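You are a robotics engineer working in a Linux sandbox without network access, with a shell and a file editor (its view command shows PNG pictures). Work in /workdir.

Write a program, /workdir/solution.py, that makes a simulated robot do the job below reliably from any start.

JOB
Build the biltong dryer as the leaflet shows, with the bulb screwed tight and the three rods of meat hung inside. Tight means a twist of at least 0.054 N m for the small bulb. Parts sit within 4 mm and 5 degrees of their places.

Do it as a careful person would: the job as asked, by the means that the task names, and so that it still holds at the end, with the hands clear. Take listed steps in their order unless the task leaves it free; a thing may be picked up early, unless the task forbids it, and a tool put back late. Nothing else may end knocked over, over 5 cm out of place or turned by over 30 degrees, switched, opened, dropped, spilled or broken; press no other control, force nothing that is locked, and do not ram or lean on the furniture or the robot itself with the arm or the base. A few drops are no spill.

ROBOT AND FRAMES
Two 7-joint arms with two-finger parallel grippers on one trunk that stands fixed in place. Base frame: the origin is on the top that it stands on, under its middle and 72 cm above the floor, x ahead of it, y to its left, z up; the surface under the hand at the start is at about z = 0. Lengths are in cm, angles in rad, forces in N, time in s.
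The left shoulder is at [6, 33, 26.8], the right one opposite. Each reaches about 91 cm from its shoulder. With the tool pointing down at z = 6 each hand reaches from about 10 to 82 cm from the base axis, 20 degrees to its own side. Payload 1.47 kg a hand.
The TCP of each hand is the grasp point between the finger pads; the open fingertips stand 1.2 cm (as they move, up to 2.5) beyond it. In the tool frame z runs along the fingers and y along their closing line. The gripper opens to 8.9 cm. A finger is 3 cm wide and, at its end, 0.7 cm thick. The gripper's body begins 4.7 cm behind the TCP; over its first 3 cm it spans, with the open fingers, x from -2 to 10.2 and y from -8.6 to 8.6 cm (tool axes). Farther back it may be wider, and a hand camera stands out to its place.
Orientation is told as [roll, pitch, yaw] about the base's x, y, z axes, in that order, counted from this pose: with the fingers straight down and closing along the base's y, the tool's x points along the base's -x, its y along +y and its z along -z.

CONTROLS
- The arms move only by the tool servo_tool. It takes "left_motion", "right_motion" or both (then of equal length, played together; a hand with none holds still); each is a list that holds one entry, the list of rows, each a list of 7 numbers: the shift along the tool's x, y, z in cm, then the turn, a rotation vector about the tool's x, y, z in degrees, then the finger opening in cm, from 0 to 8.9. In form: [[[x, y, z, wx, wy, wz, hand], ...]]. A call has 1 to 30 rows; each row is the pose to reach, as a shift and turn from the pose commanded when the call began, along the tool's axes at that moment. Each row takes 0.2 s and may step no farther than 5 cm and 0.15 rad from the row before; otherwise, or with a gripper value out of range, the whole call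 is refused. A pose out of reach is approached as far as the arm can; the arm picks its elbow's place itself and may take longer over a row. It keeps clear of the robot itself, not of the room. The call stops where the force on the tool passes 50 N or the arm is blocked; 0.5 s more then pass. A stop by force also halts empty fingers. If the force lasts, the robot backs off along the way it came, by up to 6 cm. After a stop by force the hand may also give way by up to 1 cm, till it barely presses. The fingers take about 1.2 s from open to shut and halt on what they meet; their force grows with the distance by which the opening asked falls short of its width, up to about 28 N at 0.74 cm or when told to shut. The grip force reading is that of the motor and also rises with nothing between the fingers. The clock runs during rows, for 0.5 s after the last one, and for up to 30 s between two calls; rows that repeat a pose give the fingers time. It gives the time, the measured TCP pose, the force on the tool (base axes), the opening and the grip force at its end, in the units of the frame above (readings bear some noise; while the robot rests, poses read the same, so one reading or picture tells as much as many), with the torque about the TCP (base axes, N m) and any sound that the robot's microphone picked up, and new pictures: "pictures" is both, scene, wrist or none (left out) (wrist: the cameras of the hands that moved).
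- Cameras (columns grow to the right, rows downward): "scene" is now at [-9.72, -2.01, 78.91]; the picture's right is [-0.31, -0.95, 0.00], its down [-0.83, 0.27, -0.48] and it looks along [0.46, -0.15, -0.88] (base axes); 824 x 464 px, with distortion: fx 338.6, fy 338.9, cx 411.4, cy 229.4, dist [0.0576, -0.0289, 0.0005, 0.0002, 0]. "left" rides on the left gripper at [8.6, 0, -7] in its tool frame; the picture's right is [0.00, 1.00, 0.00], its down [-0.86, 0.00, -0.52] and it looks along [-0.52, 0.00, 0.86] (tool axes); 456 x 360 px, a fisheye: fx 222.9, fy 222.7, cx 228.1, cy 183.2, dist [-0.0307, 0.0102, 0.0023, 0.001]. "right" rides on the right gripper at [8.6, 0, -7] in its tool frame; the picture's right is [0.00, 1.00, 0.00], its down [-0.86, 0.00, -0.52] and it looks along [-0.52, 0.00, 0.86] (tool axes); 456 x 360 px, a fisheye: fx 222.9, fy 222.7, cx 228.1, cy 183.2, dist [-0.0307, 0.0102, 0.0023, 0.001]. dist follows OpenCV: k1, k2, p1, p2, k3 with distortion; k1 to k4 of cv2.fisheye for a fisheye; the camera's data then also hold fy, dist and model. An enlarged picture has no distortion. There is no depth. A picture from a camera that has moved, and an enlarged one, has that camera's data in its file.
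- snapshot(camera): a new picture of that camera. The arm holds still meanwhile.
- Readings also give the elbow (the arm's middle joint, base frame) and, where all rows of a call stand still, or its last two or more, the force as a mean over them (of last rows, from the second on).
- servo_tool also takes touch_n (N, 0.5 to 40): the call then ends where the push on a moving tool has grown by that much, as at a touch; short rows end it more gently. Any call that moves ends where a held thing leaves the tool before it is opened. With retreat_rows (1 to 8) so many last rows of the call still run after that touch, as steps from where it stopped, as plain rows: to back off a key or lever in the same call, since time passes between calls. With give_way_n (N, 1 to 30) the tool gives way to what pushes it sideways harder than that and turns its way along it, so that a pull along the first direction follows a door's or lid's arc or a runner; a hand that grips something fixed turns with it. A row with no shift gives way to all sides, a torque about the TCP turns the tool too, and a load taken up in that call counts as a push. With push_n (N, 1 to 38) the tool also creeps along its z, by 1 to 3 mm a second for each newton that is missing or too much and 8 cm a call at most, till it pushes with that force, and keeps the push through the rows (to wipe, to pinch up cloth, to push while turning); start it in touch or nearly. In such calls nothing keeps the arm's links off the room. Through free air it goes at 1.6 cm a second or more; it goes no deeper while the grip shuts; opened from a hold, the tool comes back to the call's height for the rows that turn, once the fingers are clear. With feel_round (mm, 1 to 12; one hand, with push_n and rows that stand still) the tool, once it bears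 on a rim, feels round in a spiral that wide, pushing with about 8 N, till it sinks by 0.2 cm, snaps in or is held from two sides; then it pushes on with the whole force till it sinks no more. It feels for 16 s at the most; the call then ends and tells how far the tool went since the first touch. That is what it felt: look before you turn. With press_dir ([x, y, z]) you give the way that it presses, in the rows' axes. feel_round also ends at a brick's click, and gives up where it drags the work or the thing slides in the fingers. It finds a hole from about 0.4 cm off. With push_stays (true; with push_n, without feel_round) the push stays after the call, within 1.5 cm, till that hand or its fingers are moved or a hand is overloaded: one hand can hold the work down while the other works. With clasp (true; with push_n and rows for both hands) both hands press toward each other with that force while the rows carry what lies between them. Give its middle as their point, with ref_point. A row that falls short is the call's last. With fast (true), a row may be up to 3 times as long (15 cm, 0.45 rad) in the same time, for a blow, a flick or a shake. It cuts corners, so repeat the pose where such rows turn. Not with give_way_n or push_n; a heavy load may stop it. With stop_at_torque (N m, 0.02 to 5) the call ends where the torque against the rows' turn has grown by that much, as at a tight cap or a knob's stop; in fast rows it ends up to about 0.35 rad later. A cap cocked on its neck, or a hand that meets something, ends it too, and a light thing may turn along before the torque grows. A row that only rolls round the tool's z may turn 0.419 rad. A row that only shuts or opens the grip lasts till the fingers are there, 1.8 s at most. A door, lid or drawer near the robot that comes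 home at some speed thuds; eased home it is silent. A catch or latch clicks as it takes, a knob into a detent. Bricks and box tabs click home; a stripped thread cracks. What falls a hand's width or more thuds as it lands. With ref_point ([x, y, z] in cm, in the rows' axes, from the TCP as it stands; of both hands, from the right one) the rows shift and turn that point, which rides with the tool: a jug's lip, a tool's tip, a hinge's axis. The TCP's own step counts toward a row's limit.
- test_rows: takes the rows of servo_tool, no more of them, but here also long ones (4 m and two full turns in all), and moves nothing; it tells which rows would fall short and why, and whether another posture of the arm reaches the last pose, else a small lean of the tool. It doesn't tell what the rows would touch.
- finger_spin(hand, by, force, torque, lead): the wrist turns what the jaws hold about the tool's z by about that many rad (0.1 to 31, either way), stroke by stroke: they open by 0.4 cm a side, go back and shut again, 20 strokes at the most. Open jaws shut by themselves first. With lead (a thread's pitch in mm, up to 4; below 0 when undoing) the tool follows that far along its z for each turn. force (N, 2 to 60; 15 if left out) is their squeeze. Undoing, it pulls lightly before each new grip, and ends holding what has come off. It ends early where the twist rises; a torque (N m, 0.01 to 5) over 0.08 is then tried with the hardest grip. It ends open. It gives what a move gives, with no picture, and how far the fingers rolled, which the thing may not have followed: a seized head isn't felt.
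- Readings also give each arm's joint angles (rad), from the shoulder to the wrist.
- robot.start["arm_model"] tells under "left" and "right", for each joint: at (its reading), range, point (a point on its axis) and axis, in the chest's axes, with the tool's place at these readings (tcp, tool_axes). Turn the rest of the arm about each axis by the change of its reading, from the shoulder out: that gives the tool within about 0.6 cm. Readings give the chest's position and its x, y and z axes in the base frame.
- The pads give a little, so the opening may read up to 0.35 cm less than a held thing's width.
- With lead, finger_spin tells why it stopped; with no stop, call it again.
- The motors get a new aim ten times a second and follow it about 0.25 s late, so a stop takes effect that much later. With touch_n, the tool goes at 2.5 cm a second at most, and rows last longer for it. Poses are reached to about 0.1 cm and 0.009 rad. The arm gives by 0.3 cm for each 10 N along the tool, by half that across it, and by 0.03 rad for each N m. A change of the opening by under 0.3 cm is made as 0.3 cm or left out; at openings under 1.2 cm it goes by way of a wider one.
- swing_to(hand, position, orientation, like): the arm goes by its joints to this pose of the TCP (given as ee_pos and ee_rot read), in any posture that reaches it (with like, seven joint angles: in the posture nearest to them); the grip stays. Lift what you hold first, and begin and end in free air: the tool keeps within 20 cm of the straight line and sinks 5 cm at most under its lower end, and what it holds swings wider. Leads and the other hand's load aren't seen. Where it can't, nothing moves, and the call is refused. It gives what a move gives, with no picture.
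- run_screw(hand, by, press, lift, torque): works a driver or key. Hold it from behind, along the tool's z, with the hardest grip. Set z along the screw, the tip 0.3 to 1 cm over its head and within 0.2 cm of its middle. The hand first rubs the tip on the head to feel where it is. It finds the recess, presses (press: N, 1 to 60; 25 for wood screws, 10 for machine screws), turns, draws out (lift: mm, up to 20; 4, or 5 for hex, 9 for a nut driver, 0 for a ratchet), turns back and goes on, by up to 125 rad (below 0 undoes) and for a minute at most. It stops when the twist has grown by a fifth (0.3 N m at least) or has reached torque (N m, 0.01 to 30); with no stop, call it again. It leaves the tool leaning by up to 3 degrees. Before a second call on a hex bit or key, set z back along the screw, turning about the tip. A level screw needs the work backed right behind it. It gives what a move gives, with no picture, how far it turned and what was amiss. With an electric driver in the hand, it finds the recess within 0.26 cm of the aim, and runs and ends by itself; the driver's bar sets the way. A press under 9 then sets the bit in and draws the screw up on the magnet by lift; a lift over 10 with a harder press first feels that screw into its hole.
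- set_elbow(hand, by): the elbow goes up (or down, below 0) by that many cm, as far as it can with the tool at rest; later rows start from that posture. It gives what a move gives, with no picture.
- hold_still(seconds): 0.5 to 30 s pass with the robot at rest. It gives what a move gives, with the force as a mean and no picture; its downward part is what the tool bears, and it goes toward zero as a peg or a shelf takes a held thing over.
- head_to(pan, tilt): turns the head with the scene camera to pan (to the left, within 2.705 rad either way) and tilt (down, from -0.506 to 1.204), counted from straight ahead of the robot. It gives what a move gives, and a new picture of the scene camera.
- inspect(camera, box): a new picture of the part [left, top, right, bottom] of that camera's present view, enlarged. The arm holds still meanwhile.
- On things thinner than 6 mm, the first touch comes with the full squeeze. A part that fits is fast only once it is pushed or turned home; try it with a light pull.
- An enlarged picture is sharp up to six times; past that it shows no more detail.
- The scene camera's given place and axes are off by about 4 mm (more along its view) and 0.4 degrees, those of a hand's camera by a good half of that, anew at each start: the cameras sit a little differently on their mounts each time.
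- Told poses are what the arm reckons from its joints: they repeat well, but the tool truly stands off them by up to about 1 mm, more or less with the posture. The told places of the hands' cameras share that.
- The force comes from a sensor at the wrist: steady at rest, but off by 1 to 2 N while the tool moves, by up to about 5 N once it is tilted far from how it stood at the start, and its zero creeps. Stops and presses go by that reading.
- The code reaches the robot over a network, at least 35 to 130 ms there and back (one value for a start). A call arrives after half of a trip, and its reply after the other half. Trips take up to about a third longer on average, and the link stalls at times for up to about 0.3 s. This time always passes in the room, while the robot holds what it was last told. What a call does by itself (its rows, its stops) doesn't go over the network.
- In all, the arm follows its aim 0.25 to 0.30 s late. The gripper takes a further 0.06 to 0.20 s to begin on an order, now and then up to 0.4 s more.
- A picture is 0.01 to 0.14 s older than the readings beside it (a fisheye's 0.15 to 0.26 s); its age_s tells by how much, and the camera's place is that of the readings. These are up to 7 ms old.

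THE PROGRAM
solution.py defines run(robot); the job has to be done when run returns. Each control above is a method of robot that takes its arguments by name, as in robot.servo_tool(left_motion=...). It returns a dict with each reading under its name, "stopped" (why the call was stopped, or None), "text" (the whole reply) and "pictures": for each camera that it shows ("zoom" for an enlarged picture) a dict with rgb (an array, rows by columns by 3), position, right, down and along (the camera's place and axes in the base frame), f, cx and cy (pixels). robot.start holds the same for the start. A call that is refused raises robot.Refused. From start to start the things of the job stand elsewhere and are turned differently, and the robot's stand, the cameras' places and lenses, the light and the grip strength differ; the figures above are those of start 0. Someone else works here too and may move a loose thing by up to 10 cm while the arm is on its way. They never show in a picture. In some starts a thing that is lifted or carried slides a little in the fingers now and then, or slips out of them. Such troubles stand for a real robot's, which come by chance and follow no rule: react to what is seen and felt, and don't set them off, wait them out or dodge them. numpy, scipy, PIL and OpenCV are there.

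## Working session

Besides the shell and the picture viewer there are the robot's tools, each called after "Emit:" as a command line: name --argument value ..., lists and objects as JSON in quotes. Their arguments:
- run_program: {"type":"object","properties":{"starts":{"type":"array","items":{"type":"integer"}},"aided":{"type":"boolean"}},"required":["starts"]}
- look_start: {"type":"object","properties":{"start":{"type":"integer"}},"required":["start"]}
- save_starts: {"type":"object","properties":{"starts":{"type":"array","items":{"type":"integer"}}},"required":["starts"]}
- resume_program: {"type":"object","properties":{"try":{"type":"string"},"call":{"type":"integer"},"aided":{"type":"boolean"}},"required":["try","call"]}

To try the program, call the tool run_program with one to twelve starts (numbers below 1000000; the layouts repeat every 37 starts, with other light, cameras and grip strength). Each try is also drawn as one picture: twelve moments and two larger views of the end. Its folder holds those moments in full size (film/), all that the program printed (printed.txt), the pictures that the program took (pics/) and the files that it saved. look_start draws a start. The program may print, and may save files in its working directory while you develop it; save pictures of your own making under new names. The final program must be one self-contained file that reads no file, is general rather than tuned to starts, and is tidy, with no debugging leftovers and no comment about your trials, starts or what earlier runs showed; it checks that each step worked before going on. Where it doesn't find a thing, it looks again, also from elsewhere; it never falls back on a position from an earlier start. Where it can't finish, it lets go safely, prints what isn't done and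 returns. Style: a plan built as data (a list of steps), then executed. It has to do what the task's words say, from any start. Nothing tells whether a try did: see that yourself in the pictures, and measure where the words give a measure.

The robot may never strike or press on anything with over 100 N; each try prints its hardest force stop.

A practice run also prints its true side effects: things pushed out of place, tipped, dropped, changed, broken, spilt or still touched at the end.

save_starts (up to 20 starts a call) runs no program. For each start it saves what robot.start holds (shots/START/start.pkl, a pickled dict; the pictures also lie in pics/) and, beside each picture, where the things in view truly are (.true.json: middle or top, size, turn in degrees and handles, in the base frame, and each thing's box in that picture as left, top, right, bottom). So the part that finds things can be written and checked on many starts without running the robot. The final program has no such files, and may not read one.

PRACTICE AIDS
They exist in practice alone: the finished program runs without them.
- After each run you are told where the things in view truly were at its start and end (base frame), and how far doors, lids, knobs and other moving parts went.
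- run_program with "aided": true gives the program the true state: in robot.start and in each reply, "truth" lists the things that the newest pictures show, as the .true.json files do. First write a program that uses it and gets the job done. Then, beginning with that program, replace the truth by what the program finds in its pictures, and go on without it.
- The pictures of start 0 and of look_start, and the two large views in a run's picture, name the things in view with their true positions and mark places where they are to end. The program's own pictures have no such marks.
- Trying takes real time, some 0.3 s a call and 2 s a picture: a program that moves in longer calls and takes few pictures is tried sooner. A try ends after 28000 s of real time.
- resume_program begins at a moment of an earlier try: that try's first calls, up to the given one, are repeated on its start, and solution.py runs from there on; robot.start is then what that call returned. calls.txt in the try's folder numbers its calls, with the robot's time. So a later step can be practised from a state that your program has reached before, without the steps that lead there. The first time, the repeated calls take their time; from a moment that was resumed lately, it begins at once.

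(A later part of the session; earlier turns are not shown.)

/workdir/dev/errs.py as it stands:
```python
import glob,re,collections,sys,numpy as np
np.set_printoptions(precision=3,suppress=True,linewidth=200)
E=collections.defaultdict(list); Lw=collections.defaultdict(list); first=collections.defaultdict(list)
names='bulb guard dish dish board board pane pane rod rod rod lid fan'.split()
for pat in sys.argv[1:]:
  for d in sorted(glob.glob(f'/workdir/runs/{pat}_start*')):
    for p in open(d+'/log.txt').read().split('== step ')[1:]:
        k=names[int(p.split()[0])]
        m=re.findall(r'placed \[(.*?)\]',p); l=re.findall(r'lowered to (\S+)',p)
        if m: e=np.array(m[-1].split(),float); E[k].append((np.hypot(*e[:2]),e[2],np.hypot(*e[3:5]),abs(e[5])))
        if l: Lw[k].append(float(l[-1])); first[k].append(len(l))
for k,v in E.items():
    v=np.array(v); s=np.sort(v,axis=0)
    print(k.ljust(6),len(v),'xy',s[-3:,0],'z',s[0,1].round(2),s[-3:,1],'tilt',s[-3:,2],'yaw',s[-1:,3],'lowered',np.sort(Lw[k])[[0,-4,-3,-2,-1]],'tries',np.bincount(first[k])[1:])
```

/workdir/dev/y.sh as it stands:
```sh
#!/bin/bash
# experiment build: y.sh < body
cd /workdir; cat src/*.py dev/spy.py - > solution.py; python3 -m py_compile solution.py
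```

```bash
cd /workdir && python3 dev/errs.py 029 2>&1 | head -80; wc -l src/*.py; cat dev/z.sh
```

```text
bulb   12 xy [0.06  0.1   0.146] z -0.14 [-0.037  0.048  0.115] tilt [0.007 0.009 0.01 ] yaw [0.002] lowered [0.59 0.69 0.73 0.74 0.77] tries [12]
guard  12 xy [0.108 0.145 0.173] z -0.17 [-0.125 -0.101 -0.078] tilt [0.006 0.008 0.011] yaw [0.002] lowered [-0.22 -0.19 -0.15 -0.14 -0.12] tries [12]
dish   24 xy [0.177 0.189 0.207] z -0.18 [0.115 0.167 0.177] tilt [0.008 0.009 0.024] yaw [0.009] lowered [0.03 0.47 0.48 0.48 0.6 ] tries [24]
board  24 xy [0.107 0.121 0.137] z -0.12 [0.047 0.054 0.059] tilt [0.003 0.004 0.004] yaw [0.007] lowered [-0.2   0.02  0.02  0.02  0.31] tries [19  4  1]
pane   24 xy [0.195 0.201 0.253] z -0.1 [0.039 0.083 0.131] tilt [0.009 0.016 0.018] yaw [0.006] lowered [-0.08  0.01  0.02  0.04  0.05] tries [19  5]
rod    36 xy [0.122 0.122 0.166] z -0.07 [0.078 0.085 0.117] tilt [0.006 0.006 0.007] yaw [0.006] lowered [-0.11  0.15  0.15  0.18  0.23] tries [36]
lid    12 xy [0.096 0.13  0.198] z -0.09 [0.05  0.056 0.134] tilt [0.005 0.005 0.005] yaw [0.004] lowered [-0.06  0.05  0.06  0.06  0.07] tries [12]
fan    12 xy [0.08  0.093 0.097] z -0.13 [-0.034 -0.029 -0.021] tilt [0.009 0.01  0.011] yaw [0.003] lowered [-0.11 -0.01  0.01  0.1   0.28] tries [12]
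   21 src/00_head.py
   80 src/10_poses.py
  132 src/20_shapes.py
   54 src/25_gripper.py
  161 src/27_kit.py
  279 src/30_seeing.py
  185 src/40_hand.py
   91 src/45_kinds.py
  205 src/50_bench.py
   74 src/55_plan.py
  343 src/60_build.py
   13 src/90_run.py
 1638 total
#!/bin/bash
# step build: z.sh FIRST LAST [run folder to resume from]
cd /workdir; python3 -c "import sys;print(open('dev/body.py').read()%($1,$2,'$3'))" | dev/y.sh
if [ -n "$3" ]; then python3 -c "import pickle;print('resume at call',pickle.load(open('runs/$3/state_%02d.pkl'%$1,'rb'))['calls'])"; fi
```

```bash
cd /workdir && cat src/00_head.py src/10_poses.py src/20_shapes.py src/25_gripper.py src/27_kit.py
```

```text
"""Builds the biltong dryer. Lengths are in cm, angles in rad, forces in N."""
import copy
import functools
import itertools
import math
from dataclasses import dataclass

import cv2
import numpy as np
from scipy import ndimage
from scipy.spatial import ConvexHull
from scipy.spatial.transform import Rotation

PI = math.pi
ROW_TURN = 0.14
OPEN = 8.9
PIXEL_ORIGIN = 0.25
FAINT_EDGE = 3.0
CLEAR_EDGE = 14.0


# ---------------------------------------------------------------- poses

def make_pose(position=(0, 0, 0), rotation=None):
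    pose = np.eye(4)
    pose[:3, 3] = position
    if rotation is not None:
        pose[:3, :3] = rotation
    return pose


def shift(x=0.0, y=0.0, z=0.0):
    return make_pose((x, y, z))


def turn(x=0.0, y=0.0, z=0.0):
    return make_pose(rotation=Rotation.from_rotvec((x, y, z)).as_matrix())


def inverse(pose):
    return np.linalg.inv(pose)


def apply(pose, points):
    return np.asarray(points, float) @ pose[:3, :3].T + pose[:3, 3]


def rotvec(pose):
    return Rotation.from_matrix(pose[:3, :3]).as_rotvec()


def nudged(pose, change):
    """The pose shifted by change[:3] and turned by change[3:], in its own axes."""
    return pose @ shift(*change[:3]) @ turn(*change[3:])


def difference(start, end):
    """The change that nudges start into end."""
    relative = inverse(start) @ end
    return np.r_[relative[:3, 3], rotvec(relative)]


def heading(pose):
    return math.atan2(pose[1, 0] - pose[0, 1], pose[0, 0] + pose[1, 1])


def tilt(pose):
    return math.acos(np.clip(pose[2, 2], -1, 1))


def upright(pose):
    return shift(*pose[:3, 3]) @ turn(z=heading(pose))


def wrap(angle):
    return (angle + PI) % (2 * PI) - PI


def unit(vectors):
    vectors = np.asarray(vectors, float)
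    return vectors / np.maximum(np.linalg.norm(vectors, axis=-1, keepdims=True), 1e-9)


def distance(a, b):
    return float(np.linalg.norm(a[:3, 3] - b[:3, 3]))


DOWN = make_pose(rotation=np.diag([-1.0, 1.0, -1.0]))


def tool_pose(position, yaw=0.0, lean=0.0):
    """Fingers down, turned by yaw, then leant about the closing line (above 0 the camera's side rises)."""
    return shift(*position) @ turn(z=yaw) @ turn(y=lean) @ DOWN


def straight(start, end, step):
    """Poses along the straight way from start to end, at most step cm apart."""
    change = difference(start, end)
    count = max(1, math.ceil(max(np.linalg.norm(change[:3]) / step, np.linalg.norm(change[3:]) / ROW_TURN)))
    return [nudged(start, change * (k + 1) / count) for k in range(count)]


# ---------------------------------------------------------------- shapes

SIDEWAYS, INWARD, AWAY = (1, 0), (-1, 1), (-1, 0.15)
WOOD, GREY, BLUE = (-0.5, -0.06), (-0.1, 0.06), (0.0, 0.4)


class Solid:
    """A convex lump, for hiding edges and for keeping clear."""

    def __init__(self, corners, glass=False):
        self.glass = glass
        hull = ConvexHull(np.asarray(corners, float))
        self.planes = np.unique(hull.equations.round(5), axis=0)
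        self.corners = hull.points[hull.vertices]
        self.facets = hull.points[hull.simplices]
        self.middle = (hull.min_bound + hull.max_bound) / 2
        self.radius = float(np.linalg.norm(hull.points - self.middle, axis=1).max())

    def gap(self, points):
        return (points @ self.planes[:, :3].T + self.planes[:, 3]).max(axis=-1)

    def hides(self, points, eye):
        at_points = points @ self.planes[:, :3].T + self.planes[:, 3] + 0.02
        at_eye = self.planes[:, :3] @ eye + self.planes[:, 3] + 0.02
        slope = at_eye - at_points
        crossing = -at_points / np.where(np.abs(slope) < 1e-9, 1e-9, slope)
        enters = np.where(slope < 0, crossing, 0).max(axis=1)
        leaves = np.where(slope >= 0, crossing, 1).min(axis=1)
        return (np.maximum(enters, 0) < np.minimum(leaves, 1)) & (at_eye.max() > 0)

    def skin(self, spacing=1.0):
        points = []
        for a, b, c in self.facets:
            count = math.ceil(max(map(np.linalg.norm, (b - a, c - a, c - b))) / (0.6 * spacing))
            steps = np.array([(i, j) for i in range(count + 1) for j in range(count + 1 - i)]) / count
            points.append(a + steps @ np.array([b - a, c - a]))
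        points = np.vstack([self.corners] + points)
        return points[np.unique((points / spacing).round(), axis=0, return_index=True)[1]]


def rectangle(half_x, half_y, z, x=0.0, y=0.0, corner=0.0):
    """The corners of a level rectangle, anticlockwise, rounded off if asked."""
    points = []
    for quarter, (side_x, side_y) in enumerate(((1, 1), (-1, 1), (-1, -1), (1, -1))):
        for angle in (quarter + np.linspace(0, 1, 4 if corner else 1)) * PI / 2:
            points.append((x + side_x * (half_x - corner) + corner * math.cos(angle),
                           y + side_y * (half_y - corner) + corner * math.sin(angle), z))
    return points


def circle(radius, z, count=24):
    return [(radius * math.cos(a), radius * math.sin(a), z) for a in np.arange(count) * 2 * PI / count]


def block(half_x, half_y, low, high, x=0.0, y=0.0, glass=False):
    return Solid(rectangle(half_x, half_y, low, x, y) + rectangle(half_x, half_y, high, x, y), glass)


class Shape:
    """A part's edges in short pieces, its round surfaces and its solids, in the part's own axes."""

    def __init__(self, piece=0.8):
        self.piece = piece
        self.pieces = np.zeros((0, 9))
        self.cones = []
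        self.solids = []
        self.patches = []

    def cut(self, start, end):
        count = max(1, round(np.linalg.norm(np.subtract(end, start)) / self.piece))
        half = np.subtract(end, start) / count / 2
        return np.array([np.r_[start + half * (2 * k + 1), half] for k in range(count)])

    def line(self, start, end, facing=(0, 0, 0)):
        """An edge; with facing, it shows only from that side."""
        self.pieces = np.vstack([self.pieces, [np.r_[row, unit(facing)] for row in self.cut(start, end)]])

    def loop(self, points, facing=None):
        """A closed edge; facing is (outward, upward) for a level, anticlockwise one."""
        for start, end in zip(points, points[1:] + points[:1]):
            outward = unit(np.cross(np.subtract(end, start), (0, 0, 1)))
            self.line(start, end, facing[0] * outward + (0, 0, facing[1]) if facing else (0, 0, 0))

    def ring(self, radius, z, facing=None):
        self.loop(circle(radius * 1.008, z, 24 if radius > 1 else 12), facing)

    def box(self, half_x, half_y, low, high, x=0.0, y=0.0):
        lower, upper = rectangle(half_x, half_y, low, x, y), rectangle(half_x, half_y, high, x, y)
        self.loop(lower, SIDEWAYS)
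        self.loop(upper)
        for start, end in zip(lower, upper):
            self.line(start, end)
        self.solids.append(Solid(lower + upper))

    def lathe(self, *profile, frame=np.eye(4)):
        """A convex round body about the frame's z, from (radius, z) pairs."""
        self.cones += [(frame, *pair) for pair in zip(profile, profile[1:])]
        self.solids.append(Solid(apply(frame, [point for radius, z in profile for point in circle(radius, z, 20)])))

    def paint(self, tint, points):
        """Points of the upper side whose colour lies in that range from warm to cool."""
        self.patches += [(tint, point) for point in points]

    def include(self, other, pose):
        pieces = (other.pieces.reshape(-1, 3) @ pose[:3, :3].T).reshape(-1, 9)
        self.pieces = np.vstack([self.pieces, pieces + np.r_[pose[:3, 3], np.zeros(6)]])
        self.cones += [(pose @ frame, *ends) for frame, *ends in other.cones]
        self.patches += [(tint, apply(pose, point)) for tint, point in other.patches]
        self.solids += [Solid(apply(pose, solid.corners), solid.glass) for solid in other.solids]

    def edges(self, eye):
        """Middles and half spans of the pieces and outlines that face an eye."""
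        facing = self.pieces[:, 6:]
        shows = ((unit(eye - self.pieces[:, :3]) * facing).sum(axis=1) > 0.12) | ~facing.any(axis=1)
        found = [self.pieces[shows, :6]]
        for frame, (r0, z0), (r1, z1) in self.cones:
            x, y, z = apply(inverse(frame), eye)
            cosine = (r0 + (r1 - r0) * (z - z0) / (z1 - z0)) / max(math.hypot(x, y), 1e-6)
            for side in (-1, 1) if abs(cosine) < 1 else ():
                spoke = frame @ turn(z=math.atan2(y, x) + side * math.acos(cosine))
                found.append(self.cut(*apply(spoke, [(r0, 0, z0), (r1, 0, z1)])))
        found = np.vstack(found)
        return found[:, :3], found[:, 3:]

    def skin(self):
        return np.vstack([solid.skin() for solid in self.solids])

    def corners(self):
        return np.vstack([solid.corners for solid in self.solids])

def prism(half_x, outline):
    """A solid from an outline in y and z."""
    return Solid([(x, y, z) for x in (-half_x, half_x) for y, z in outline])


def finger_reach(opening):
    """How far the fingertips stand beyond the TCP."""
    return math.sqrt(5.5 ** 2 - (opening / 2 - 0.9) ** 2) - 3.0


@functools.cache
def gripper_solids(opening):
    """The two pads, then the rest of the hand, in the tool's axes."""
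    pad, tip = opening / 2, finger_reach(opening)
    solids = [prism(1.55, [(side * (pad + y), tip + z) for y, z in ((0, 0), (0.7, 0), (0.8, -3.8), (0, -3.8))])
              for side in (-1, 1)]
    for side in (-1, 1):
        rib = ((0.7, -0.6), (1.2, -1.3), (1.8, -3.7), (3.3, -5.8), (0.7, -5.8))
        elbow = ((pad + 0.5, tip - 4.2), (pad + 3.3, tip - 5.8), (pad + 4.1, tip - 7.6), (4.0, -10.0), (1.5, -7.6))
        solids += [prism(0.8, [(side * (pad + y), tip + z) for y, z in rib]), prism(1.5, [(side * y, z) for y, z in elbow])]
    solids.append(Solid(rectangle(2.2, 3.5, -4.7) + rectangle(2.6, 5.5, -8) + rectangle(3.8, 5.5, -15, corner=2)))
    solids.append(block(1.15, 1.5, -11.9, -8.1, x=-4.55))
    solids.append(block(1.6, 1.6, -9.6, -5.6, x=9.0))
    solids.append(block(3.5, 1.6, -13, -9, x=6.5))
    solids.append(Solid(circle(5, -15, 12) + circle(5.5, -28, 12)))
    return solids


@functools.cache
def gripper_skin(opening):
    solids = gripper_solids(opening)
    return np.vstack([solid.skin(0.5) for solid in solids[:3] + solids[4:5]] + [solid.skin(1.2) for solid in solids[3:]])


def clearance(points, poses, obstacles, enough=3.0, too_little=0.0):
    """The least gap between points that ride through the poses and the obstacles, up to enough."""
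    least = enough
    for pose in poses:
        moved = apply(pose, points)
        low, high = moved.min(axis=0), moved.max(axis=0)
        for place, solid, bounds in obstacles:
            if (bounds[0] - least < high).all() and (bounds[1] + least > low).all():
                near = moved[((moved > bounds[0] - least) & (moved < bounds[1] + least)).all(axis=1)]
                if len(near):
                    least = min(least, solid.gap(apply(place, near)).min())
        if least < too_little:
            break
    return least


def as_obstacles(placed):
    corners = [apply(pose, solid.corners) for pose, solid in placed]
    return [(inverse(pose), solid, (points.min(axis=0), points.max(axis=0))) for (pose, solid), points in zip(placed, corners)]

# ---------------------------------------------------------------- the kit's parts, each standing on z = 0

MAT = 0.7
DECK = 2.4
POCKET_Y, SLOT_Y, GROOVE, NOTCH = 6.8, 11.51, 5.5, 3.2
BOARD_TOP, NOTCH_DEPTH = 14.8, 1.4


def base_shape():
    shape = Shape(1.0)
    shape.box(7.58, 13.4, 0.1, DECK)
    shape.solids = [block(7.58, 13.4, 0, DECK - 0.25)]
    for side in (-1, 1):
        for y, half_x, half_y in ((POCKET_Y, 4.575, 2.875), (SLOT_Y, 6.55, 0.635)):
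            shape.loop(rectangle(half_x + 0.2, half_y + 0.2, DECK, y=side * y))
            shape.loop(rectangle(half_x, half_y, DECK - 0.22, y=side * y), INWARD)
    shape.lathe((2.22, DECK), (2.22, 2.8), (2.08, 3.0))
    shape.lathe((1.3, 3.0), (1.3, 4.4))
    for radius, z, facing in ((2.22, DECK, SIDEWAYS), (2.22, 2.8, None), (1.3, 4.4, None), (0.84, 4.4, None)):
        shape.ring(radius, z, facing)
    shape.paint(WOOD, rectangle(6, 2, DECK))
    shape.paint(GREY, circle(1.6, DECK + 0.6, 4))
    return shape


def bulb_shape():
    shape = Shape(0.4)
    shape.lathe((0.25, 0), (0.68, 0.3), (0.68, 1.35))
    shape.lathe((0.88, 1.35), (1.28, 2.05), (1.28, 3.85), (0.63, 4.9))
    for radius, z, facing in ((1.28, 2.05, SIDEWAYS), (1.28, 3.85, AWAY), (0.63, 4.9, (-1, -0.3))):
        shape.ring(radius, z, facing)
    shape.paint(GREY, circle(0.7, 4.0, 4))
    return shape


def guard_shape():
    shape = Shape(0.7)
    shape.lathe((2.57, 0), (2.57, 6.1), (2.28, 6.6))
    for radius, z, facing in ((2.57, 0.1, SIDEWAYS), (2.57, 1.2, SIDEWAYS), (2.57, 5.62, SIDEWAYS), (2.28, 6.6, None)):
        shape.ring(radius, z, facing)
    shape.paint(GREY, circle(1.5, 6.6, 6))
    return shape


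def dish_shape():
    shape = Shape(0.8)
    shape.loop(rectangle(4.5, 2.8, 0.4, corner=0.78), SIDEWAYS)
    shape.loop(rectangle(4.5, 2.8, 2.6, corner=0.78))
    shape.loop(rectangle(4.3, 2.6, 2.6, corner=0.58))
    shape.paint(GREY, rectangle(3.5, 1.8, 2.6) + rectangle(1.2, 1.8, 2.6))
    shape.solids = [block(4.3, 2.6, 0, 0.2), block(4.3, 2.6, 0.2, 2.6, glass=True)]
    for side in (-1, 1):
        shape.solids += [block(4.2, 0.1, 0, 2.6, y=side * 2.7), block(0.1, 2.5, 0, 2.6, x=side * 4.4)]
    return shape


def board_shape():
    """Its grooves face -x."""
    shape, top, seat = Shape(0.7), BOARD_TOP, BOARD_TOP - NOTCH_DEPTH
    for side in (-1, 1):
        inner, near, far, end = (side * y for y in (NOTCH + 0.74, GROOVE - 0.185, GROOVE + 0.185, 6.48))
        shape.loop([(0.6, inner, top), (0.6, end, top), (-0.6, end, top), (-0.6, far, top), (-0.06, far, top),
                    (-0.06, near, top), (-0.6, near, top), (-0.6, inner, top)])
        shape.loop(rectangle(0.6, NOTCH / 2 - 0.74, top, y=side * NOTCH / 2))
        shape.solids += [block(0.6, NOTCH / 2 - 0.74, seat, top, y=side * NOTCH / 2),
                         block(0.6, abs(end - inner) / 2, seat, top, y=(end + inner) / 2)]
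        for y in (near, far):
            shape.line((-0.6, y, 0), (-0.6, y, top), (-1, 0, 0))
        x = side * 0.6
        for y in (-6.48, 6.48):
            shape.line((x, y, 0), (x, y, top))
        for y in (-NOTCH, 0, NOTCH):
            notch = [(x, y + across, z) for across, z in ((-0.74, top), (-0.46, top - 0.45), (-0.46, seat),
                                                          (0.46, seat), (0.46, top - 0.45), (0.74, top))]
            for start, stop in zip(notch, notch[1:]):
                shape.line(start, stop, (side, 0, 0))
    shape.loop(rectangle(0.6, 6.48, 0), SIDEWAYS)
    shape.solids.append(block(0.6, 6.48, 0, seat))
    shape.paint(WOOD, [(0, y, top) for y in (-4.8, -1.6, 1.6, 4.8)])
    return shape


def pane_shape():
    shape = Shape(1.0)
    shape.box(0.4, 10.66, 11.92, 13.4)
    for side in (-1, 1):
        for y, half in ((10.66, 0.4), (11.35, 0.15)):
            for x in np.linspace(-half, half, 5)[:-1]:
                shape.line((x, side * y, 13.4), (x + half / 2, side * y, 13.4))
        for x in (-0.15, 0.15):
            shape.line((x, side * 11.35, 0), (x, side * 11.35, 13.4), (0, side, 0))
        shape.line((0, side * 11.35, 0), (0, side * 11.35, 13.4), (0, -side, 0))
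    shape.line((0, -11.35, 0), (0, 11.35, 0), (0, 0, 1))
    shape.paint(WOOD, [(0, y, 13.4) for y in (-9, -3, 3, 9)])
    shape.solids.append(block(0.15, 11.35, 0, 13.4, glass=True))
    return shape


ROD_AXIS = 9.6


def rod_shape():
    shape, frame = Shape(1.0), shift(z=ROD_AXIS) @ turn(x=PI / 2)
    shape.lathe((0.4, -12), (0.4, 12), frame=frame)
    for side in (-1, 1):
        for radius, y in ((0.4, 12), (0.5, 8.4), (0.5, 5.3)):
            shape.loop(list(apply(frame, circle(radius, side * y, 8))))
        shape.solids += [block(0.45, 0.95, 0, 8.0, y=side * y) for y in (5.3, 8.4)]
    shape.paint(GREY, [(0, y, ROD_AXIS) for y in (-9, -3, 3, 9)])
    return shape


def lid_shape():
    shape = Shape(1.0)
    shape.box(7.4, 13.0, 0, 1.6)
    shape.lathe((2.75, 1.6), (2.75, 3.2))
    for radius, z, facing in ((2.75, 1.6, SIDEWAYS), (2.75, 3.2, None), (2.33, 3.2, None)):
        shape.ring(radius, z, facing)
    shape.paint(WOOD, rectangle(6, 11, 1.6) + rectangle(5, 4, 1.6))
    shape.paint((-0.1, 0.4), circle(2.2, 3.2, 8))
    return shape


def fan_shape():
    shape = Shape(0.7)
    shape.lathe((2.15, 0), (2.15, 1.35))
    shape.lathe((2.79, 1.35), (2.79, 2.85), (2.6, 3.0))
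    for radius, z, facing in ((2.15, 0, SIDEWAYS), (2.79, 1.35, SIDEWAYS), (2.79, 2.82, AWAY)):
        shape.ring(radius, z, facing)
    for radius in (2.42, 1.83, 1.4, 0.96, 0.57):
        shape.ring(radius, 3.0)
    shape.paint((-0.1, 0.15), circle(1.5, 3.0, 6))
    return shape


def rack_shape():
    shape = Shape(1.5)
    shape.box(16.2, 13.8, 0, MAT - 0.15)
    shape.box(8.45, 12.6, MAT - 0.15, 3.05, x=7.9)
    shape.solids.append(block(1.2, 1.2, MAT, 2.1, x=-4.4, y=-4.0))
    shape.paint(BLUE, rectangle(6, 12, MAT, x=-8) + rectangle(2, 6, MAT, x=-8) + rectangle(5, 10, 3.1, x=8))
    return shape


def stand_shape():
    shape = Shape(1.5)
    shape.box(16.25, 13.75, 0, MAT - 0.1, x=-0.15)
    for side in (-1, 1):
        shape.box(6.15, 0.6, MAT - 0.1, 14.05, x=9.15, y=side * SLOT_Y)
    shape.paint(BLUE, rectangle(2.1, SLOT_Y, 14.2, x=9.2) + rectangle(5, 1.5, MAT, x=9.2) + rectangle(6, 9, MAT, x=-4))
    return shape


def leaflet_shape():
    shape = Shape(2.0)
    face = [(-9.6, 21.1, 0.2), (-9.6, -21.1, 0.2), (5.7, -21.1, 26.5), (5.7, 21.1, 26.5)]
    shape.loop(face)
    shape.paint(GREY, [(0.58 * z - 9.6, y, z) for z in (2, 13, 24) for y in range(-19, 20, 4)])
    shape.solids.append(Solid(face + rectangle(9.6, 21.1, 0)))
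    return shape
```

```bash
cd /workdir && cat src/30_seeing.py src/40_hand.py
```

```text
# ---------------------------------------------------------------- fitting shapes to pictures

NEAR = (0.12, 0.08, 0.05, 0.03, 0.0, 0.0)
WIDE = (0.6, 0.45, 0.3, 0.2) + NEAR
FIXED = (0,) * 6
HOP = (0.3, 0.3, 0.4, 0.08, 0.08, 0.04)
PERFECT = 0.85


class Estimate:
    """A pose that a fit may adjust. Spread is its doubt along and about its own axes; 0 holds an axis fixed."""

    def __init__(self, pose, spread=FIXED):
        self.pose = pose
        self.doubt(spread)

    def doubt(self, spread):
        self.prior, self.spread = self.pose, np.array(spread, float)


class Body(Estimate):
    def __init__(self, shape, pose, spread=FIXED):
        super().__init__(pose, spread)
        self.shape = shape

    def placed(self):
        return [(self.pose, solid) for solid in self.shape.solids]


class Picture:
    """The camera's true pose is the told one, corrected by its mount and by the slack of this one standpoint."""

    def __init__(self, data, mount, slack=None, screens=()):
        self.data, self.mount, self.screens = data, mount, list(screens)
        self.slack = slack or Estimate(np.eye(4))
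        axes = Rotation.from_matrix(np.array([data['right'], data['down'], data['along']]).T).as_matrix()
        self.told = make_pose(data['position'], axes)
        self.rgb = np.asarray(data['rgb'], np.float32)
        self.smoothed = {}

    @property
    def pose(self):
        return self.told @ self.mount.pose @ self.slack.pose

    def pixels(self, local):
        """Pixels of points in the camera's axes."""
        data, depth = self.data, np.maximum(local[..., 2], 1e-3)
        x, y = local[..., 0] / depth, local[..., 1] / depth
        if data.get('model') == 'fisheye':
            radius = np.maximum(np.hypot(x, y), 1e-9)
            angle = np.arctan(radius)
            scale = angle * np.polyval(np.r_[data['dist'][::-1], 1], angle ** 2) / radius
            x, y = x * scale, y * scale
        elif data.get('model') == 'radial':
            k1, k2, p1, p2, k3 = data['dist']
            square = np.minimum(x * x + y * y, 2.5)
            scale = np.polyval([k3, k2, k1, 1], square)
            x, y = (x * scale + 2 * p1 * x * y + p2 * (square + 2 * x * x),
                    y * scale + 2 * p2 * x * y + p1 * (square + 2 * y * y))
        return np.stack([data['f'] * x + data['cx'], data.get('fy', data['f']) * y + data['cy']], axis=-1) - PIXEL_ORIGIN

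    def project(self, points):
        return self.pixels(apply(inverse(self.pose), points))

    def within(self, pixels, margin=3):
        rows, columns = self.rgb.shape[:2]
        inside = ((pixels > margin) & (pixels < (columns - margin, rows - margin))).all(axis=-1)
        if self.data.get('model') == 'fisheye':
            inside &= np.linalg.norm(pixels - (self.data['cx'], self.data['cy']), axis=-1) < 0.49 * columns
        return inside

    def shows(self, points, solids=()):
        eye = self.pose[:3, 3]
        seen, rays = self.within(self.project(points)), unit(points - eye)
        for pose, solid in itertools.chain(self.screens, solids):
            middle = apply(pose, solid.middle) - eye
            near = np.flatnonzero(seen & ((rays @ middle) ** 2 > middle @ middle - solid.radius ** 2))
            if len(near) and not solid.glass:
                back = inverse(pose)
                seen[near] = ~solid.hides(apply(back, points[near]), apply(back, eye))
        return seen

    def sample(self, pixels, blur=0.6):
        blur = round(blur * 2) / 2
        if blur not in self.smoothed:
            self.smoothed[blur] = cv2.GaussianBlur(self.rgb, (0, 0), blur)
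        grid = pixels.reshape(len(pixels), -1, 2).astype(np.float32)
        values = cv2.remap(self.smoothed[blur], grid, None, cv2.INTER_LINEAR, borderMode=cv2.BORDER_REPLICATE)
        return values.reshape(*pixels.shape[:-1], 3)


class Trace:
    """The edge pieces of one body in one picture, and how they move across themselves with the poses."""

    def __init__(self, body, picture, solids):
        self.body, self.picture = body, picture
        to_camera = inverse(picture.pose) @ body.pose
        middles, halves = body.shape.edges(inverse(to_camera)[:3, 3])
        span = picture.project(apply(body.pose, middles + halves)) - picture.project(apply(body.pose, middles - halves))
        keep = picture.shows(apply(body.pose, middles), solids) & (np.linalg.norm(span, axis=1) > 1.2)
        self.points, self.span = middles[keep], span[keep]
        local = apply(to_camera, self.points)
        self.pixels = picture.pixels(local)
        self.normal = unit(self.span[:, ::-1] * (1, -1))
        slope = np.stack([((picture.pixels(local + step) - self.pixels) * self.normal).sum(axis=1)
                          for step in np.eye(3) * 1e-3], axis=1) / 1e-3
        own = slope @ to_camera[:3, :3]
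        self.by_body = np.hstack([own, np.cross(self.points, own)])
        self.by_camera = -np.hstack([slope, np.cross(local, slope)])
        self.scale = np.linalg.norm(slope, axis=1)
        self.noise = np.hypot(0.35, 0.025 * self.scale)

    def profiles(self, reach, step):
        """Offsets across the pieces (px) and the picture's edge strength there, from 0 to 1."""
        count = math.ceil(reach / step) + 2
        offsets = np.arange(-count, count + 1) * step
        along = np.linspace(-0.4, 0.4, 7)[None, None, :, None] * self.span[:, None, None, :]
        across = offsets[None, :, None, None] * self.normal[:, None, None, :]
        colour = self.picture.sample(self.pixels[:, None, None, :] + across + along, max(0.6, 0.7 * step)).mean(axis=2)
        change = np.linalg.norm(colour[:, 2:] - colour[:, :-2], axis=2) / (2 * step) * max(1.0, step)
        change *= 160 / (colour[:, 1:-1].mean(axis=2) + 60)
        return offsets[1:-1], change ** 2 / (change ** 2 + FAINT_EDGE ** 2) * (0.75 + 0.25 * change / (change + 25))

    def match(self, reach):
        """For each piece the offset (px) of the likeliest edge within about reach cm, and its strength."""
        width = np.maximum(reach * self.scale, 2 * self.noise)
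        step = max(0.5, float(np.median(width)) / 8)
        offsets, strength = self.profiles(2 * float(np.percentile(width, 80)), step)
        before, at, after = strength[:, :-2], strength[:, 1:-1], strength[:, 2:]
        peak = (at >= before) & (at > after)
        place = offsets[1:-1] + step * 0.5 * (before - after) / np.minimum(before - 2 * at + after, -1e-9)
        best = np.argmax(peak * at * np.exp(-0.5 * (np.where(peak, place, 0) / width[:, None]) ** 2), axis=1)
        rows = np.arange(len(best))
        return np.where(peak, place, 0)[rows, best], (peak * at)[rows, best], width


def traces(bodies, pictures, scenery=()):
    solids = [entry for body in (*bodies, *scenery) for entry in body.placed()]
    found = [Trace(body, picture, solids) for body in bodies for picture in pictures]
    return [trace for trace in found if len(trace.points)]


def adjust(bodies, pictures, scenery=(), reaches=NEAR):
    """Moves every free estimate so that the bodies' edges lie on the pictures' edges."""
    free = {id(e): e for e in (*bodies, *(p.mount for p in pictures), *(p.slack for p in pictures)) if e.spread.any()}
    column = {key: 6 * k for k, key in enumerate(free)}
    if not free:
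        return
    stiffness = np.concatenate([1 / np.maximum(e.spread, 1e-6) ** 2 for e in free.values()])
    for reach in reaches:
        slopes, offsets, strengths, widths, noises = [], [], [], [], []
        for trace in traces(bodies, pictures, scenery):
            slope = np.zeros((len(trace.points), len(stiffness)))
            for estimate, part in ((trace.body, trace.by_body), (trace.picture.mount, trace.by_camera),
                                   (trace.picture.slack, trace.by_camera)):
                if id(estimate) in column:
                    slope[:, column[id(estimate)]:column[id(estimate)] + 6] = part
            for store, value in zip((slopes, offsets, strengths, widths, noises), (slope, *trace.match(reach), trace.noise)):
                store.append(value)
        if not slopes:
            return
        slope = np.vstack(slopes)
        offset, strength, width, noise = map(np.concatenate, (offsets, strengths, widths, noises))
        pull = np.concatenate([difference(e.pose, e.prior) for e in free.values()])
        change = np.zeros(len(stiffness))
        for tight in (1.0, 0.7, 0.5, 0.5):
            miss = (offset - slope @ change) / np.maximum(width * tight, noise)
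            weight = strength / (1 + miss ** 2 / 2) ** 2 / (2 * noise) ** 2
            change = np.linalg.solve(slope.T @ (slope * weight[:, None]) + np.diag(stiffness),
                                     slope.T @ (weight * offset) + stiffness * pull)
        for key, estimate in free.items():
            estimate.pose = nudged(estimate.pose, change[column[key]:column[key] + 6])


def support(body, pictures, scenery=()):
    """The share of the body's edge pieces in view that lie on an edge, and their number."""
    hits = []
    for trace in traces([body], pictures, scenery):
        offset, strength, _ = trace.match(0.0)
        hits += list((np.abs(offset) < 1.6 * trace.noise) & (strength > 0.35))
    return (float(np.mean(hits)) if hits else 0.0), len(hits)


def likely_changes(found, spans, count):
    """The changes within the spans that put most pieces on edges, best first."""
    steps = 11 if np.count_nonzero(spans) > 2 else 16
    axes = [np.linspace(-span, span, 2 * steps + 1) if span else [0.0] for span in spans]
    grid = np.stack(np.meshgrid(*axes, indexing='ij'), axis=-1)
    score = np.zeros(grid.shape[:-1])
    for trace in found:
        slope = trace.by_body
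        travel = np.abs(slope) @ spans
        step = max(0.7, float(np.median(travel)) / steps / 3)
        offsets, strength = trace.profiles(min(float(travel.max()), 60 * step), step)
        strength = ndimage.uniform_filter1d(ndimage.maximum_filter1d(strength, 3, axis=1), 3, axis=1)
        index = np.clip(np.rint((grid.astype(np.float32) @ slope.T.astype(np.float32) - offsets[0]) / step), 0, len(offsets) - 1)
        score += strength[np.arange(len(slope)), index.astype(int)].sum(axis=-1)
    peaks = np.flatnonzero(score == ndimage.maximum_filter(score, 3))
    return grid.reshape(-1, 6)[peaks[np.argsort(-score.ravel()[peaks])[:count]]]


def locate(body, pictures, spans, scenery=(), tries=3, hops=16):
    """Searches round the body's pose, up to the spans along its own axes, and fits it. From the best fit it hops
    about at random, so as not to stay on the wrong one of two edges that run close together. Returns the support."""
    spans, start, dice = np.array(spans, float), body.pose, np.random.default_rng(0)

    def fit(pose, reaches):
        body.pose = pose
        adjust([body], pictures, scenery, reaches)
        share, pieces = support(body, pictures, scenery)
        share *= pieces / (pieces + 12)
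        moved = np.abs(difference(start, body.pose))[spans > 0] / spans[spans > 0]
        return share - 0.04 * min(1.0, np.linalg.norm(moved)), share, body.pose

    found = traces([body], pictures, scenery)
    changes = likely_changes(found, spans, tries) if found else []
    best = max((fit(nudged(start, change), NEAR) for change in (np.zeros(6), *changes)), key=lambda result: result[0])
    for _ in range(hops):
        if best[1] < PERFECT:
            result = fit(nudged(best[2], dice.normal(size=6) * np.minimum(body.spread, HOP)), WIDE[2:])
            best = result if result[0] > best[0] + 0.015 else best
    _, share, body.pose = best
    return share


class TopView:
    """The pictures laid on the level z: their colours, and their edges as strength and twice the direction."""

    def __init__(self, pictures, solids, xs, ys, z):
        points = np.stack(np.broadcast_arrays(xs[:, None], ys[None, :], z), axis=-1)
        self.layers, self.views, edges = [], np.full(points.shape[:2], 0.5), 0j
        for picture in pictures:
            rays = picture.pose[:3, 3] - points
            seen = unit(rays)[..., 2] > 0.55
            seen[seen] = picture.shows(points[seen], solids)
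            if seen.any():
                per_cell = picture.data['f'] * (xs[1] - xs[0]) / np.median(np.linalg.norm(rays[seen], axis=1))
                colour = picture.sample(picture.project(points), max(0.6, 0.4 * per_cell))
                along_x, along_y = np.gradient(colour, axis=(0, 1))
                change = ((along_y - 1j * along_x) ** 2).sum(axis=2) * (160 / (colour.mean(axis=2) + 60)) ** 2
                edges = edges + seen * change / (np.abs(change) + CLEAR_EDGE ** 2)
                self.layers.append((seen, (colour[..., 2] - colour[..., 0]) / (colour[..., 2] + colour[..., 0] + 10)))
                self.views += seen
        self.edges = (edges / self.views).astype(np.complex64)

    def tinted(self, tint):
        inside = sum(seen * np.clip(0.5 + np.minimum(cool - tint[0], tint[1] - cool) / 0.06, 0, 1) for seen, cool in self.layers)
        return (inside / self.views).astype(np.float32)


def search(shape, pictures, scenery, area, floor, turns):
    """Scores and poses at which the shape's upper side fits the pictures best. It repeats so often in a full turn."""
    middles, halves = shape.edges(np.array([0, 0, 1e4]))
    level = np.abs(unit(halves)[:, 2]) < 0.55
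    middles, directions = middles[level], unit(halves[level, :2]) @ (1, 1j)
    radius = np.linalg.norm(shape.corners[:, :2], axis=1).max()
    cell = 0.3 if radius < 8 else 0.5
    rim = math.ceil(radius / cell) + 1
    xs, ys = (np.arange(low - rim * cell, high + rim * cell, cell) for low, high in area)
    rows, columns = len(xs) - 2 * rim, len(ys) - 2 * rim
    solids = [entry for body in scenery for entry in body.placed()]
    view = functools.cache(lambda z: TopView(pictures, solids, xs, ys, floor + z))
    tinted = functools.cache(lambda z, tint: view(z).tinted(tint))

    def under(field, point, spin):
        place = complex(*point[:2]) * spin / cell
        return field[rim + round(place.real):, rim + round(place.imag):][:rows, :columns]

    best, best_yaw = np.zeros((rows, columns)), np.zeros((rows, columns))
    for yaw in np.arange(0, 2 * PI / turns, 1.5 * cell / radius) if turns else [0.0]:
        spin = np.exp(1j * yaw)
        edges = sum(under(view(round(2 * point[2]) / 2).edges, point, spin) * complex(direction * spin).conjugate() ** 2
                    for point, direction in zip(middles, directions)).real / len(middles)
        colours = sum(under(tinted(round(point[2]), tint), point, spin) for tint, point in shape.patches) / len(shape.patches)
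        best_yaw[edges * colours > best] = yaw
        best = np.maximum(best, edges * colours)
    peaks = np.argwhere((best == ndimage.maximum_filter(best, 7)) & (best > 0))
    peaks = sorted(peaks, key=lambda peak: -best[tuple(peak)])[:10]
    return [(best[i, j], shift(xs[rim + i], ys[rim + j], floor) @ turn(z=best_yaw[i, j])) for i, j in peaks]


# ---------------------------------------------------------------- cameras and arms

INNERMOST = 22.0
WOUND = 1.0


class Camera:
    def __init__(self, robot, name, doubt):
        self.robot, self.name = robot, name
        self.mount = Estimate(np.eye(4), doubt)
        self.lens = Picture(robot.start['pictures'][name], self.mount)
        self.told = self.lens.told

    def box_round(self, points):
        """The box of the present view that holds the points."""
        rows, columns = self.lens.rgb.shape[:2]
        size = np.array([columns, rows])
        pixels = np.clip(self.lens.pixels(apply(inverse(self.told @ self.mount.pose), points)), 0, size)
        half = np.maximum(np.ptp(pixels, axis=0) / 2, size / 12)
        middle = np.clip((pixels.min(axis=0) + pixels.max(axis=0)) / 2, half, size - half)
        return [int(value) for value in (*(middle - half), *(middle + half))]

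    def point(self, pan, tilt_down):
        """Turns the head that carries this camera."""
        self.told = Picture(self.robot.head_to(pan=pan, tilt=tilt_down)['pictures'][self.name], self.mount).told

    def take(self, points=None, screens=()):
        """A picture of the whole view, or one enlarged round the points."""
        if points is None:
            data = self.robot.snapshot(camera=self.name)['pictures'][self.name]
        else:
            data = self.robot.inspect(camera=self.name, box=self.box_round(points))['pictures']['zoom']
        return Picture(data, self.mount, None, screens)


class Hand:
    """One arm with its gripper. Its aim is the pose last commanded, its pose the one measured."""

    def __init__(self, robot, side):
        self.robot, self.side = robot, side
        self.outward = 1 if side == 'left' else -1
        self.shoulder = np.array([6.0, 33.0 * self.outward])
        self.camera = Camera(robot, side, (0.25, 0.25, 0.5, 0.005, 0.005, 0.005))
        self.camera_place = inverse(self.told_pose(robot.start)) @ self.camera.told
        self.opening = OPEN
        self.read(robot.start)
        self.aim = self.pose

    def told_pose(self, reply):
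        rotation = Rotation.from_euler('xyz', reply[self.side + '_ee_rot']).as_matrix()
        return make_pose(reply[self.side + '_ee_pos'], rotation) @ DOWN

    def read(self, reply):
        self.reply = reply
        self.pose = self.told_pose(reply)
        self.camera.told = self.pose @ self.camera_place
        self.force = np.array(reply[self.side + '_contact_force'])
        self.torque = np.array(reply[self.side + '_ft_torque'])
        self.width = reply[self.side + '_grip_width']
        self.joints = reply[self.side + '_joint angles']
        self.elbow = np.array(reply[self.side + '_elbow'])
        self.fell_short = any('out of reach' in key for key in reply)

    def placed(self):
        return [(self.pose, solid) for solid in gripper_solids(round(float(np.clip(self.width, 0, OPEN)), 1))]

    def arm(self):
        """The hand, the forearm and the upper arm as solids."""
        ball = np.array(circle(6, 0, 8) + circle(4, 4.5, 8) + circle(4, -4.5, 8))
        links = [Solid(np.vstack([ball + self.elbow, ball + end])) for end in (apply(self.pose, (0, 0, -28)), (*self.shoulder, 27))]
        return self.placed() + [(np.eye(4), link) for link in links]

    def motion(self, poses):
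        rows, last = [], np.zeros(3)
        for pose in poses:
            change = difference(self.aim, pose)
            last = min(change[3:], change[3:] - 2 * PI * unit(change[3:]), key=lambda vector: np.linalg.norm(vector - last))
            rows.append([*map(float, change[:3]), *map(float, np.degrees(last)), float(self.opening)])
        return {self.side + '_motion': [rows]}

    def follow(self, poses, **options):
        """Moves through the poses; returns whether nothing stopped the hand."""
        for first in range(0, len(poses), 30):
            batch = poses[first:first + 30]
            self.read(self.robot.servo_tool(**self.motion(batch), **options))
            error = difference(batch[-1], self.pose)
            stopped = self.reply['stopped'] or self.fell_short
            strayed = np.linalg.norm(error[:3]) > 0.15 or np.linalg.norm(error[3:]) > 0.01
            self.aim = self.pose if stopped or strayed else nudged(batch[-1], 0.3 * error)
            if stopped:
                return False
        return True

    def retrace(self, poses):
        """Goes back to the first of the poses from wherever among them the hand is."""
        nearest = np.argmin([np.linalg.norm(difference(self.aim, pose) * (1, 1, 1, 10, 10, 10)) for pose in poses])
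        return self.line(poses[max(nearest - 1, 0)]) and self.follow(poses[:nearest][::-1])

    def line(self, goal, step=3.0, **options):
        return self.follow(straight(self.aim, goal, step), **options)

    def grip(self, opening):
        self.opening = opening
        self.follow([self.aim])

    @property
    def wound(self):
        """Whether the upper arm has turned so far about itself that the shoulder may come to its end."""
        return abs(self.joints[2]) > WOUND

    def raise_elbow(self):
        """Keeps the arm from winding up, as long as that can be done with the tool at rest."""
        if 0.4 < abs(self.joints[2]) < PI / 2:
            self.read(self.robot.set_elbow(hand=self.side, by=30))

    def swing(self, goal):
        """Goes to the goal by the joints, into the arm's plain posture. The tool strays on the way. Returns whether it went."""
        bearing, _, _, roll, _, _ = self.polar(goal)
        plain = [-self.outward * bearing, -0.6, 0.0, 2.2, 0.0, 1.5, self.outward * (roll - PI)]
        angles = Rotation.from_matrix((goal @ inverse(DOWN))[:3, :3]).as_euler('xyz')
        print('   swing', self.side, self.joints)  #DBG
        try:
            self.read(self.robot.swing_to(hand=self.side, position=goal[:3, 3].tolist(), orientation=angles.tolist(),
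                                          like=list(map(float, plain))))
        except self.robot.Refused:
            print('   swung not')  #DBG
            return False
        self.aim = self.pose
        print('   swung', self.joints, self.reply['stopped'])  #DBG
        return not self.reply['stopped']

    def polar(self, pose):
        """Bearing and radius from the shoulder, height, the wrist's roll and the two leans."""
        x, y = pose[:2, 3] - self.shoulder
        bearing, yaw = math.atan2(y, x), heading(pose @ inverse(DOWN))
        leans = rotvec(pose @ inverse(DOWN) @ turn(z=-yaw))[:2]
        return np.array([bearing, math.hypot(x, y), pose[2, 3], (yaw - bearing) % (2 * PI), *leans])

    def strain(self, pose):
        """How awkward a pose is for the wrist and the shoulder; infinite where it is hopeless."""
        roll = self.polar(pose)[3]
        radius = np.linalg.norm(apply(pose, (0, 0, -25))[:2] - self.shoulder)
        if min(roll, 2 * PI - roll) < 0.3 or not 19 < radius < 76:
            return math.inf
        return 1.5 * max(0.0, abs(roll - PI) - 2.1) + 0.15 * max(0.0, 26 - radius, radius - 68)

    def sweep(self, start, goal, bulge=0.0):
        """Poses round the shoulder from start to goal, bulging outwards by so much, that never roll the wrist
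        through its stop."""
        first, last = self.polar(start), self.polar(goal)
        if np.linalg.norm(start[:2, 3] - self.aim[:2, 3]) < 12 and np.allclose(start[:3, :3], self.aim[:3, :3], atol=0.05):
            roll = PI + self.outward * self.joints[6]
            first[3] = roll + wrap(first[3] - roll)
        span = last - first
        length = math.hypot(span[0] * (max(first[1], last[1]) + max(bulge, 0)), abs(span[1]) + PI * abs(bulge), span[2])
        count = max(1, math.ceil(max(length / 4.0, math.hypot(span[0] + span[3], span[4], span[5]) / 0.13)))
        poses = []
        for share in np.arange(1, count + 1) / count:
            bearing, radius, z, roll, lean_x, lean_y = first + share * span
            radius = max(radius + bulge * math.sin(PI * share), min(radius, INNERMOST))
            place = self.shoulder + radius * np.array([math.cos(bearing), math.sin(bearing)])
            poses.append(shift(*place, z) @ turn(lean_x, lean_y) @ turn(z=bearing + roll) @ DOWN)
        return poses

    def way(self, start, goal, height, lead, bulge):
        """Straight up to the height, lead cm towards the goal, on round the shoulder, and straight down."""
        above_start, above_goal = (shift(z=max(0.0, height - pose[2, 3])) @ pose for pose in (start, goal))
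        ahead = shift(*lead * unit(above_goal[:2, 3] - above_start[:2, 3])) @ above_start
        across = [above_start] + straight(above_start, ahead, 2.0) + self.sweep(ahead, above_goal, bulge)
        return straight(start, above_start, 4.0), across, [above_goal] + straight(above_goal, goal, 4.0)

    def reaches(self, poses):
        picks = np.unique(np.linspace(0, len(poses) - 1, 30).round().astype(int))
        reply = self.robot.test_rows(**self.motion([poses[k] for k in picks]))
        if 'every row is in reach' not in reply['text']: print('   no reach:', str([v for k, v in reply.items() if 'short' in k])[:150])  #DBG
        return 'every row is in reach' in reply['text']


def viewing_pose(target, bearing, elevation, reach):
    """The tool's pose that puts its camera on that bearing and elevation from the target, clear of the fingers."""
    eye = np.add(target, reach * np.array([math.cos(bearing) * math.cos(elevation),
                                           math.sin(bearing) * math.cos(elevation), math.sin(elevation)]))
    return shift(*eye) @ tool_pose((0, 0, 0), bearing + PI, elevation - 1.25) @ shift(-8.6, 0, 7)
```

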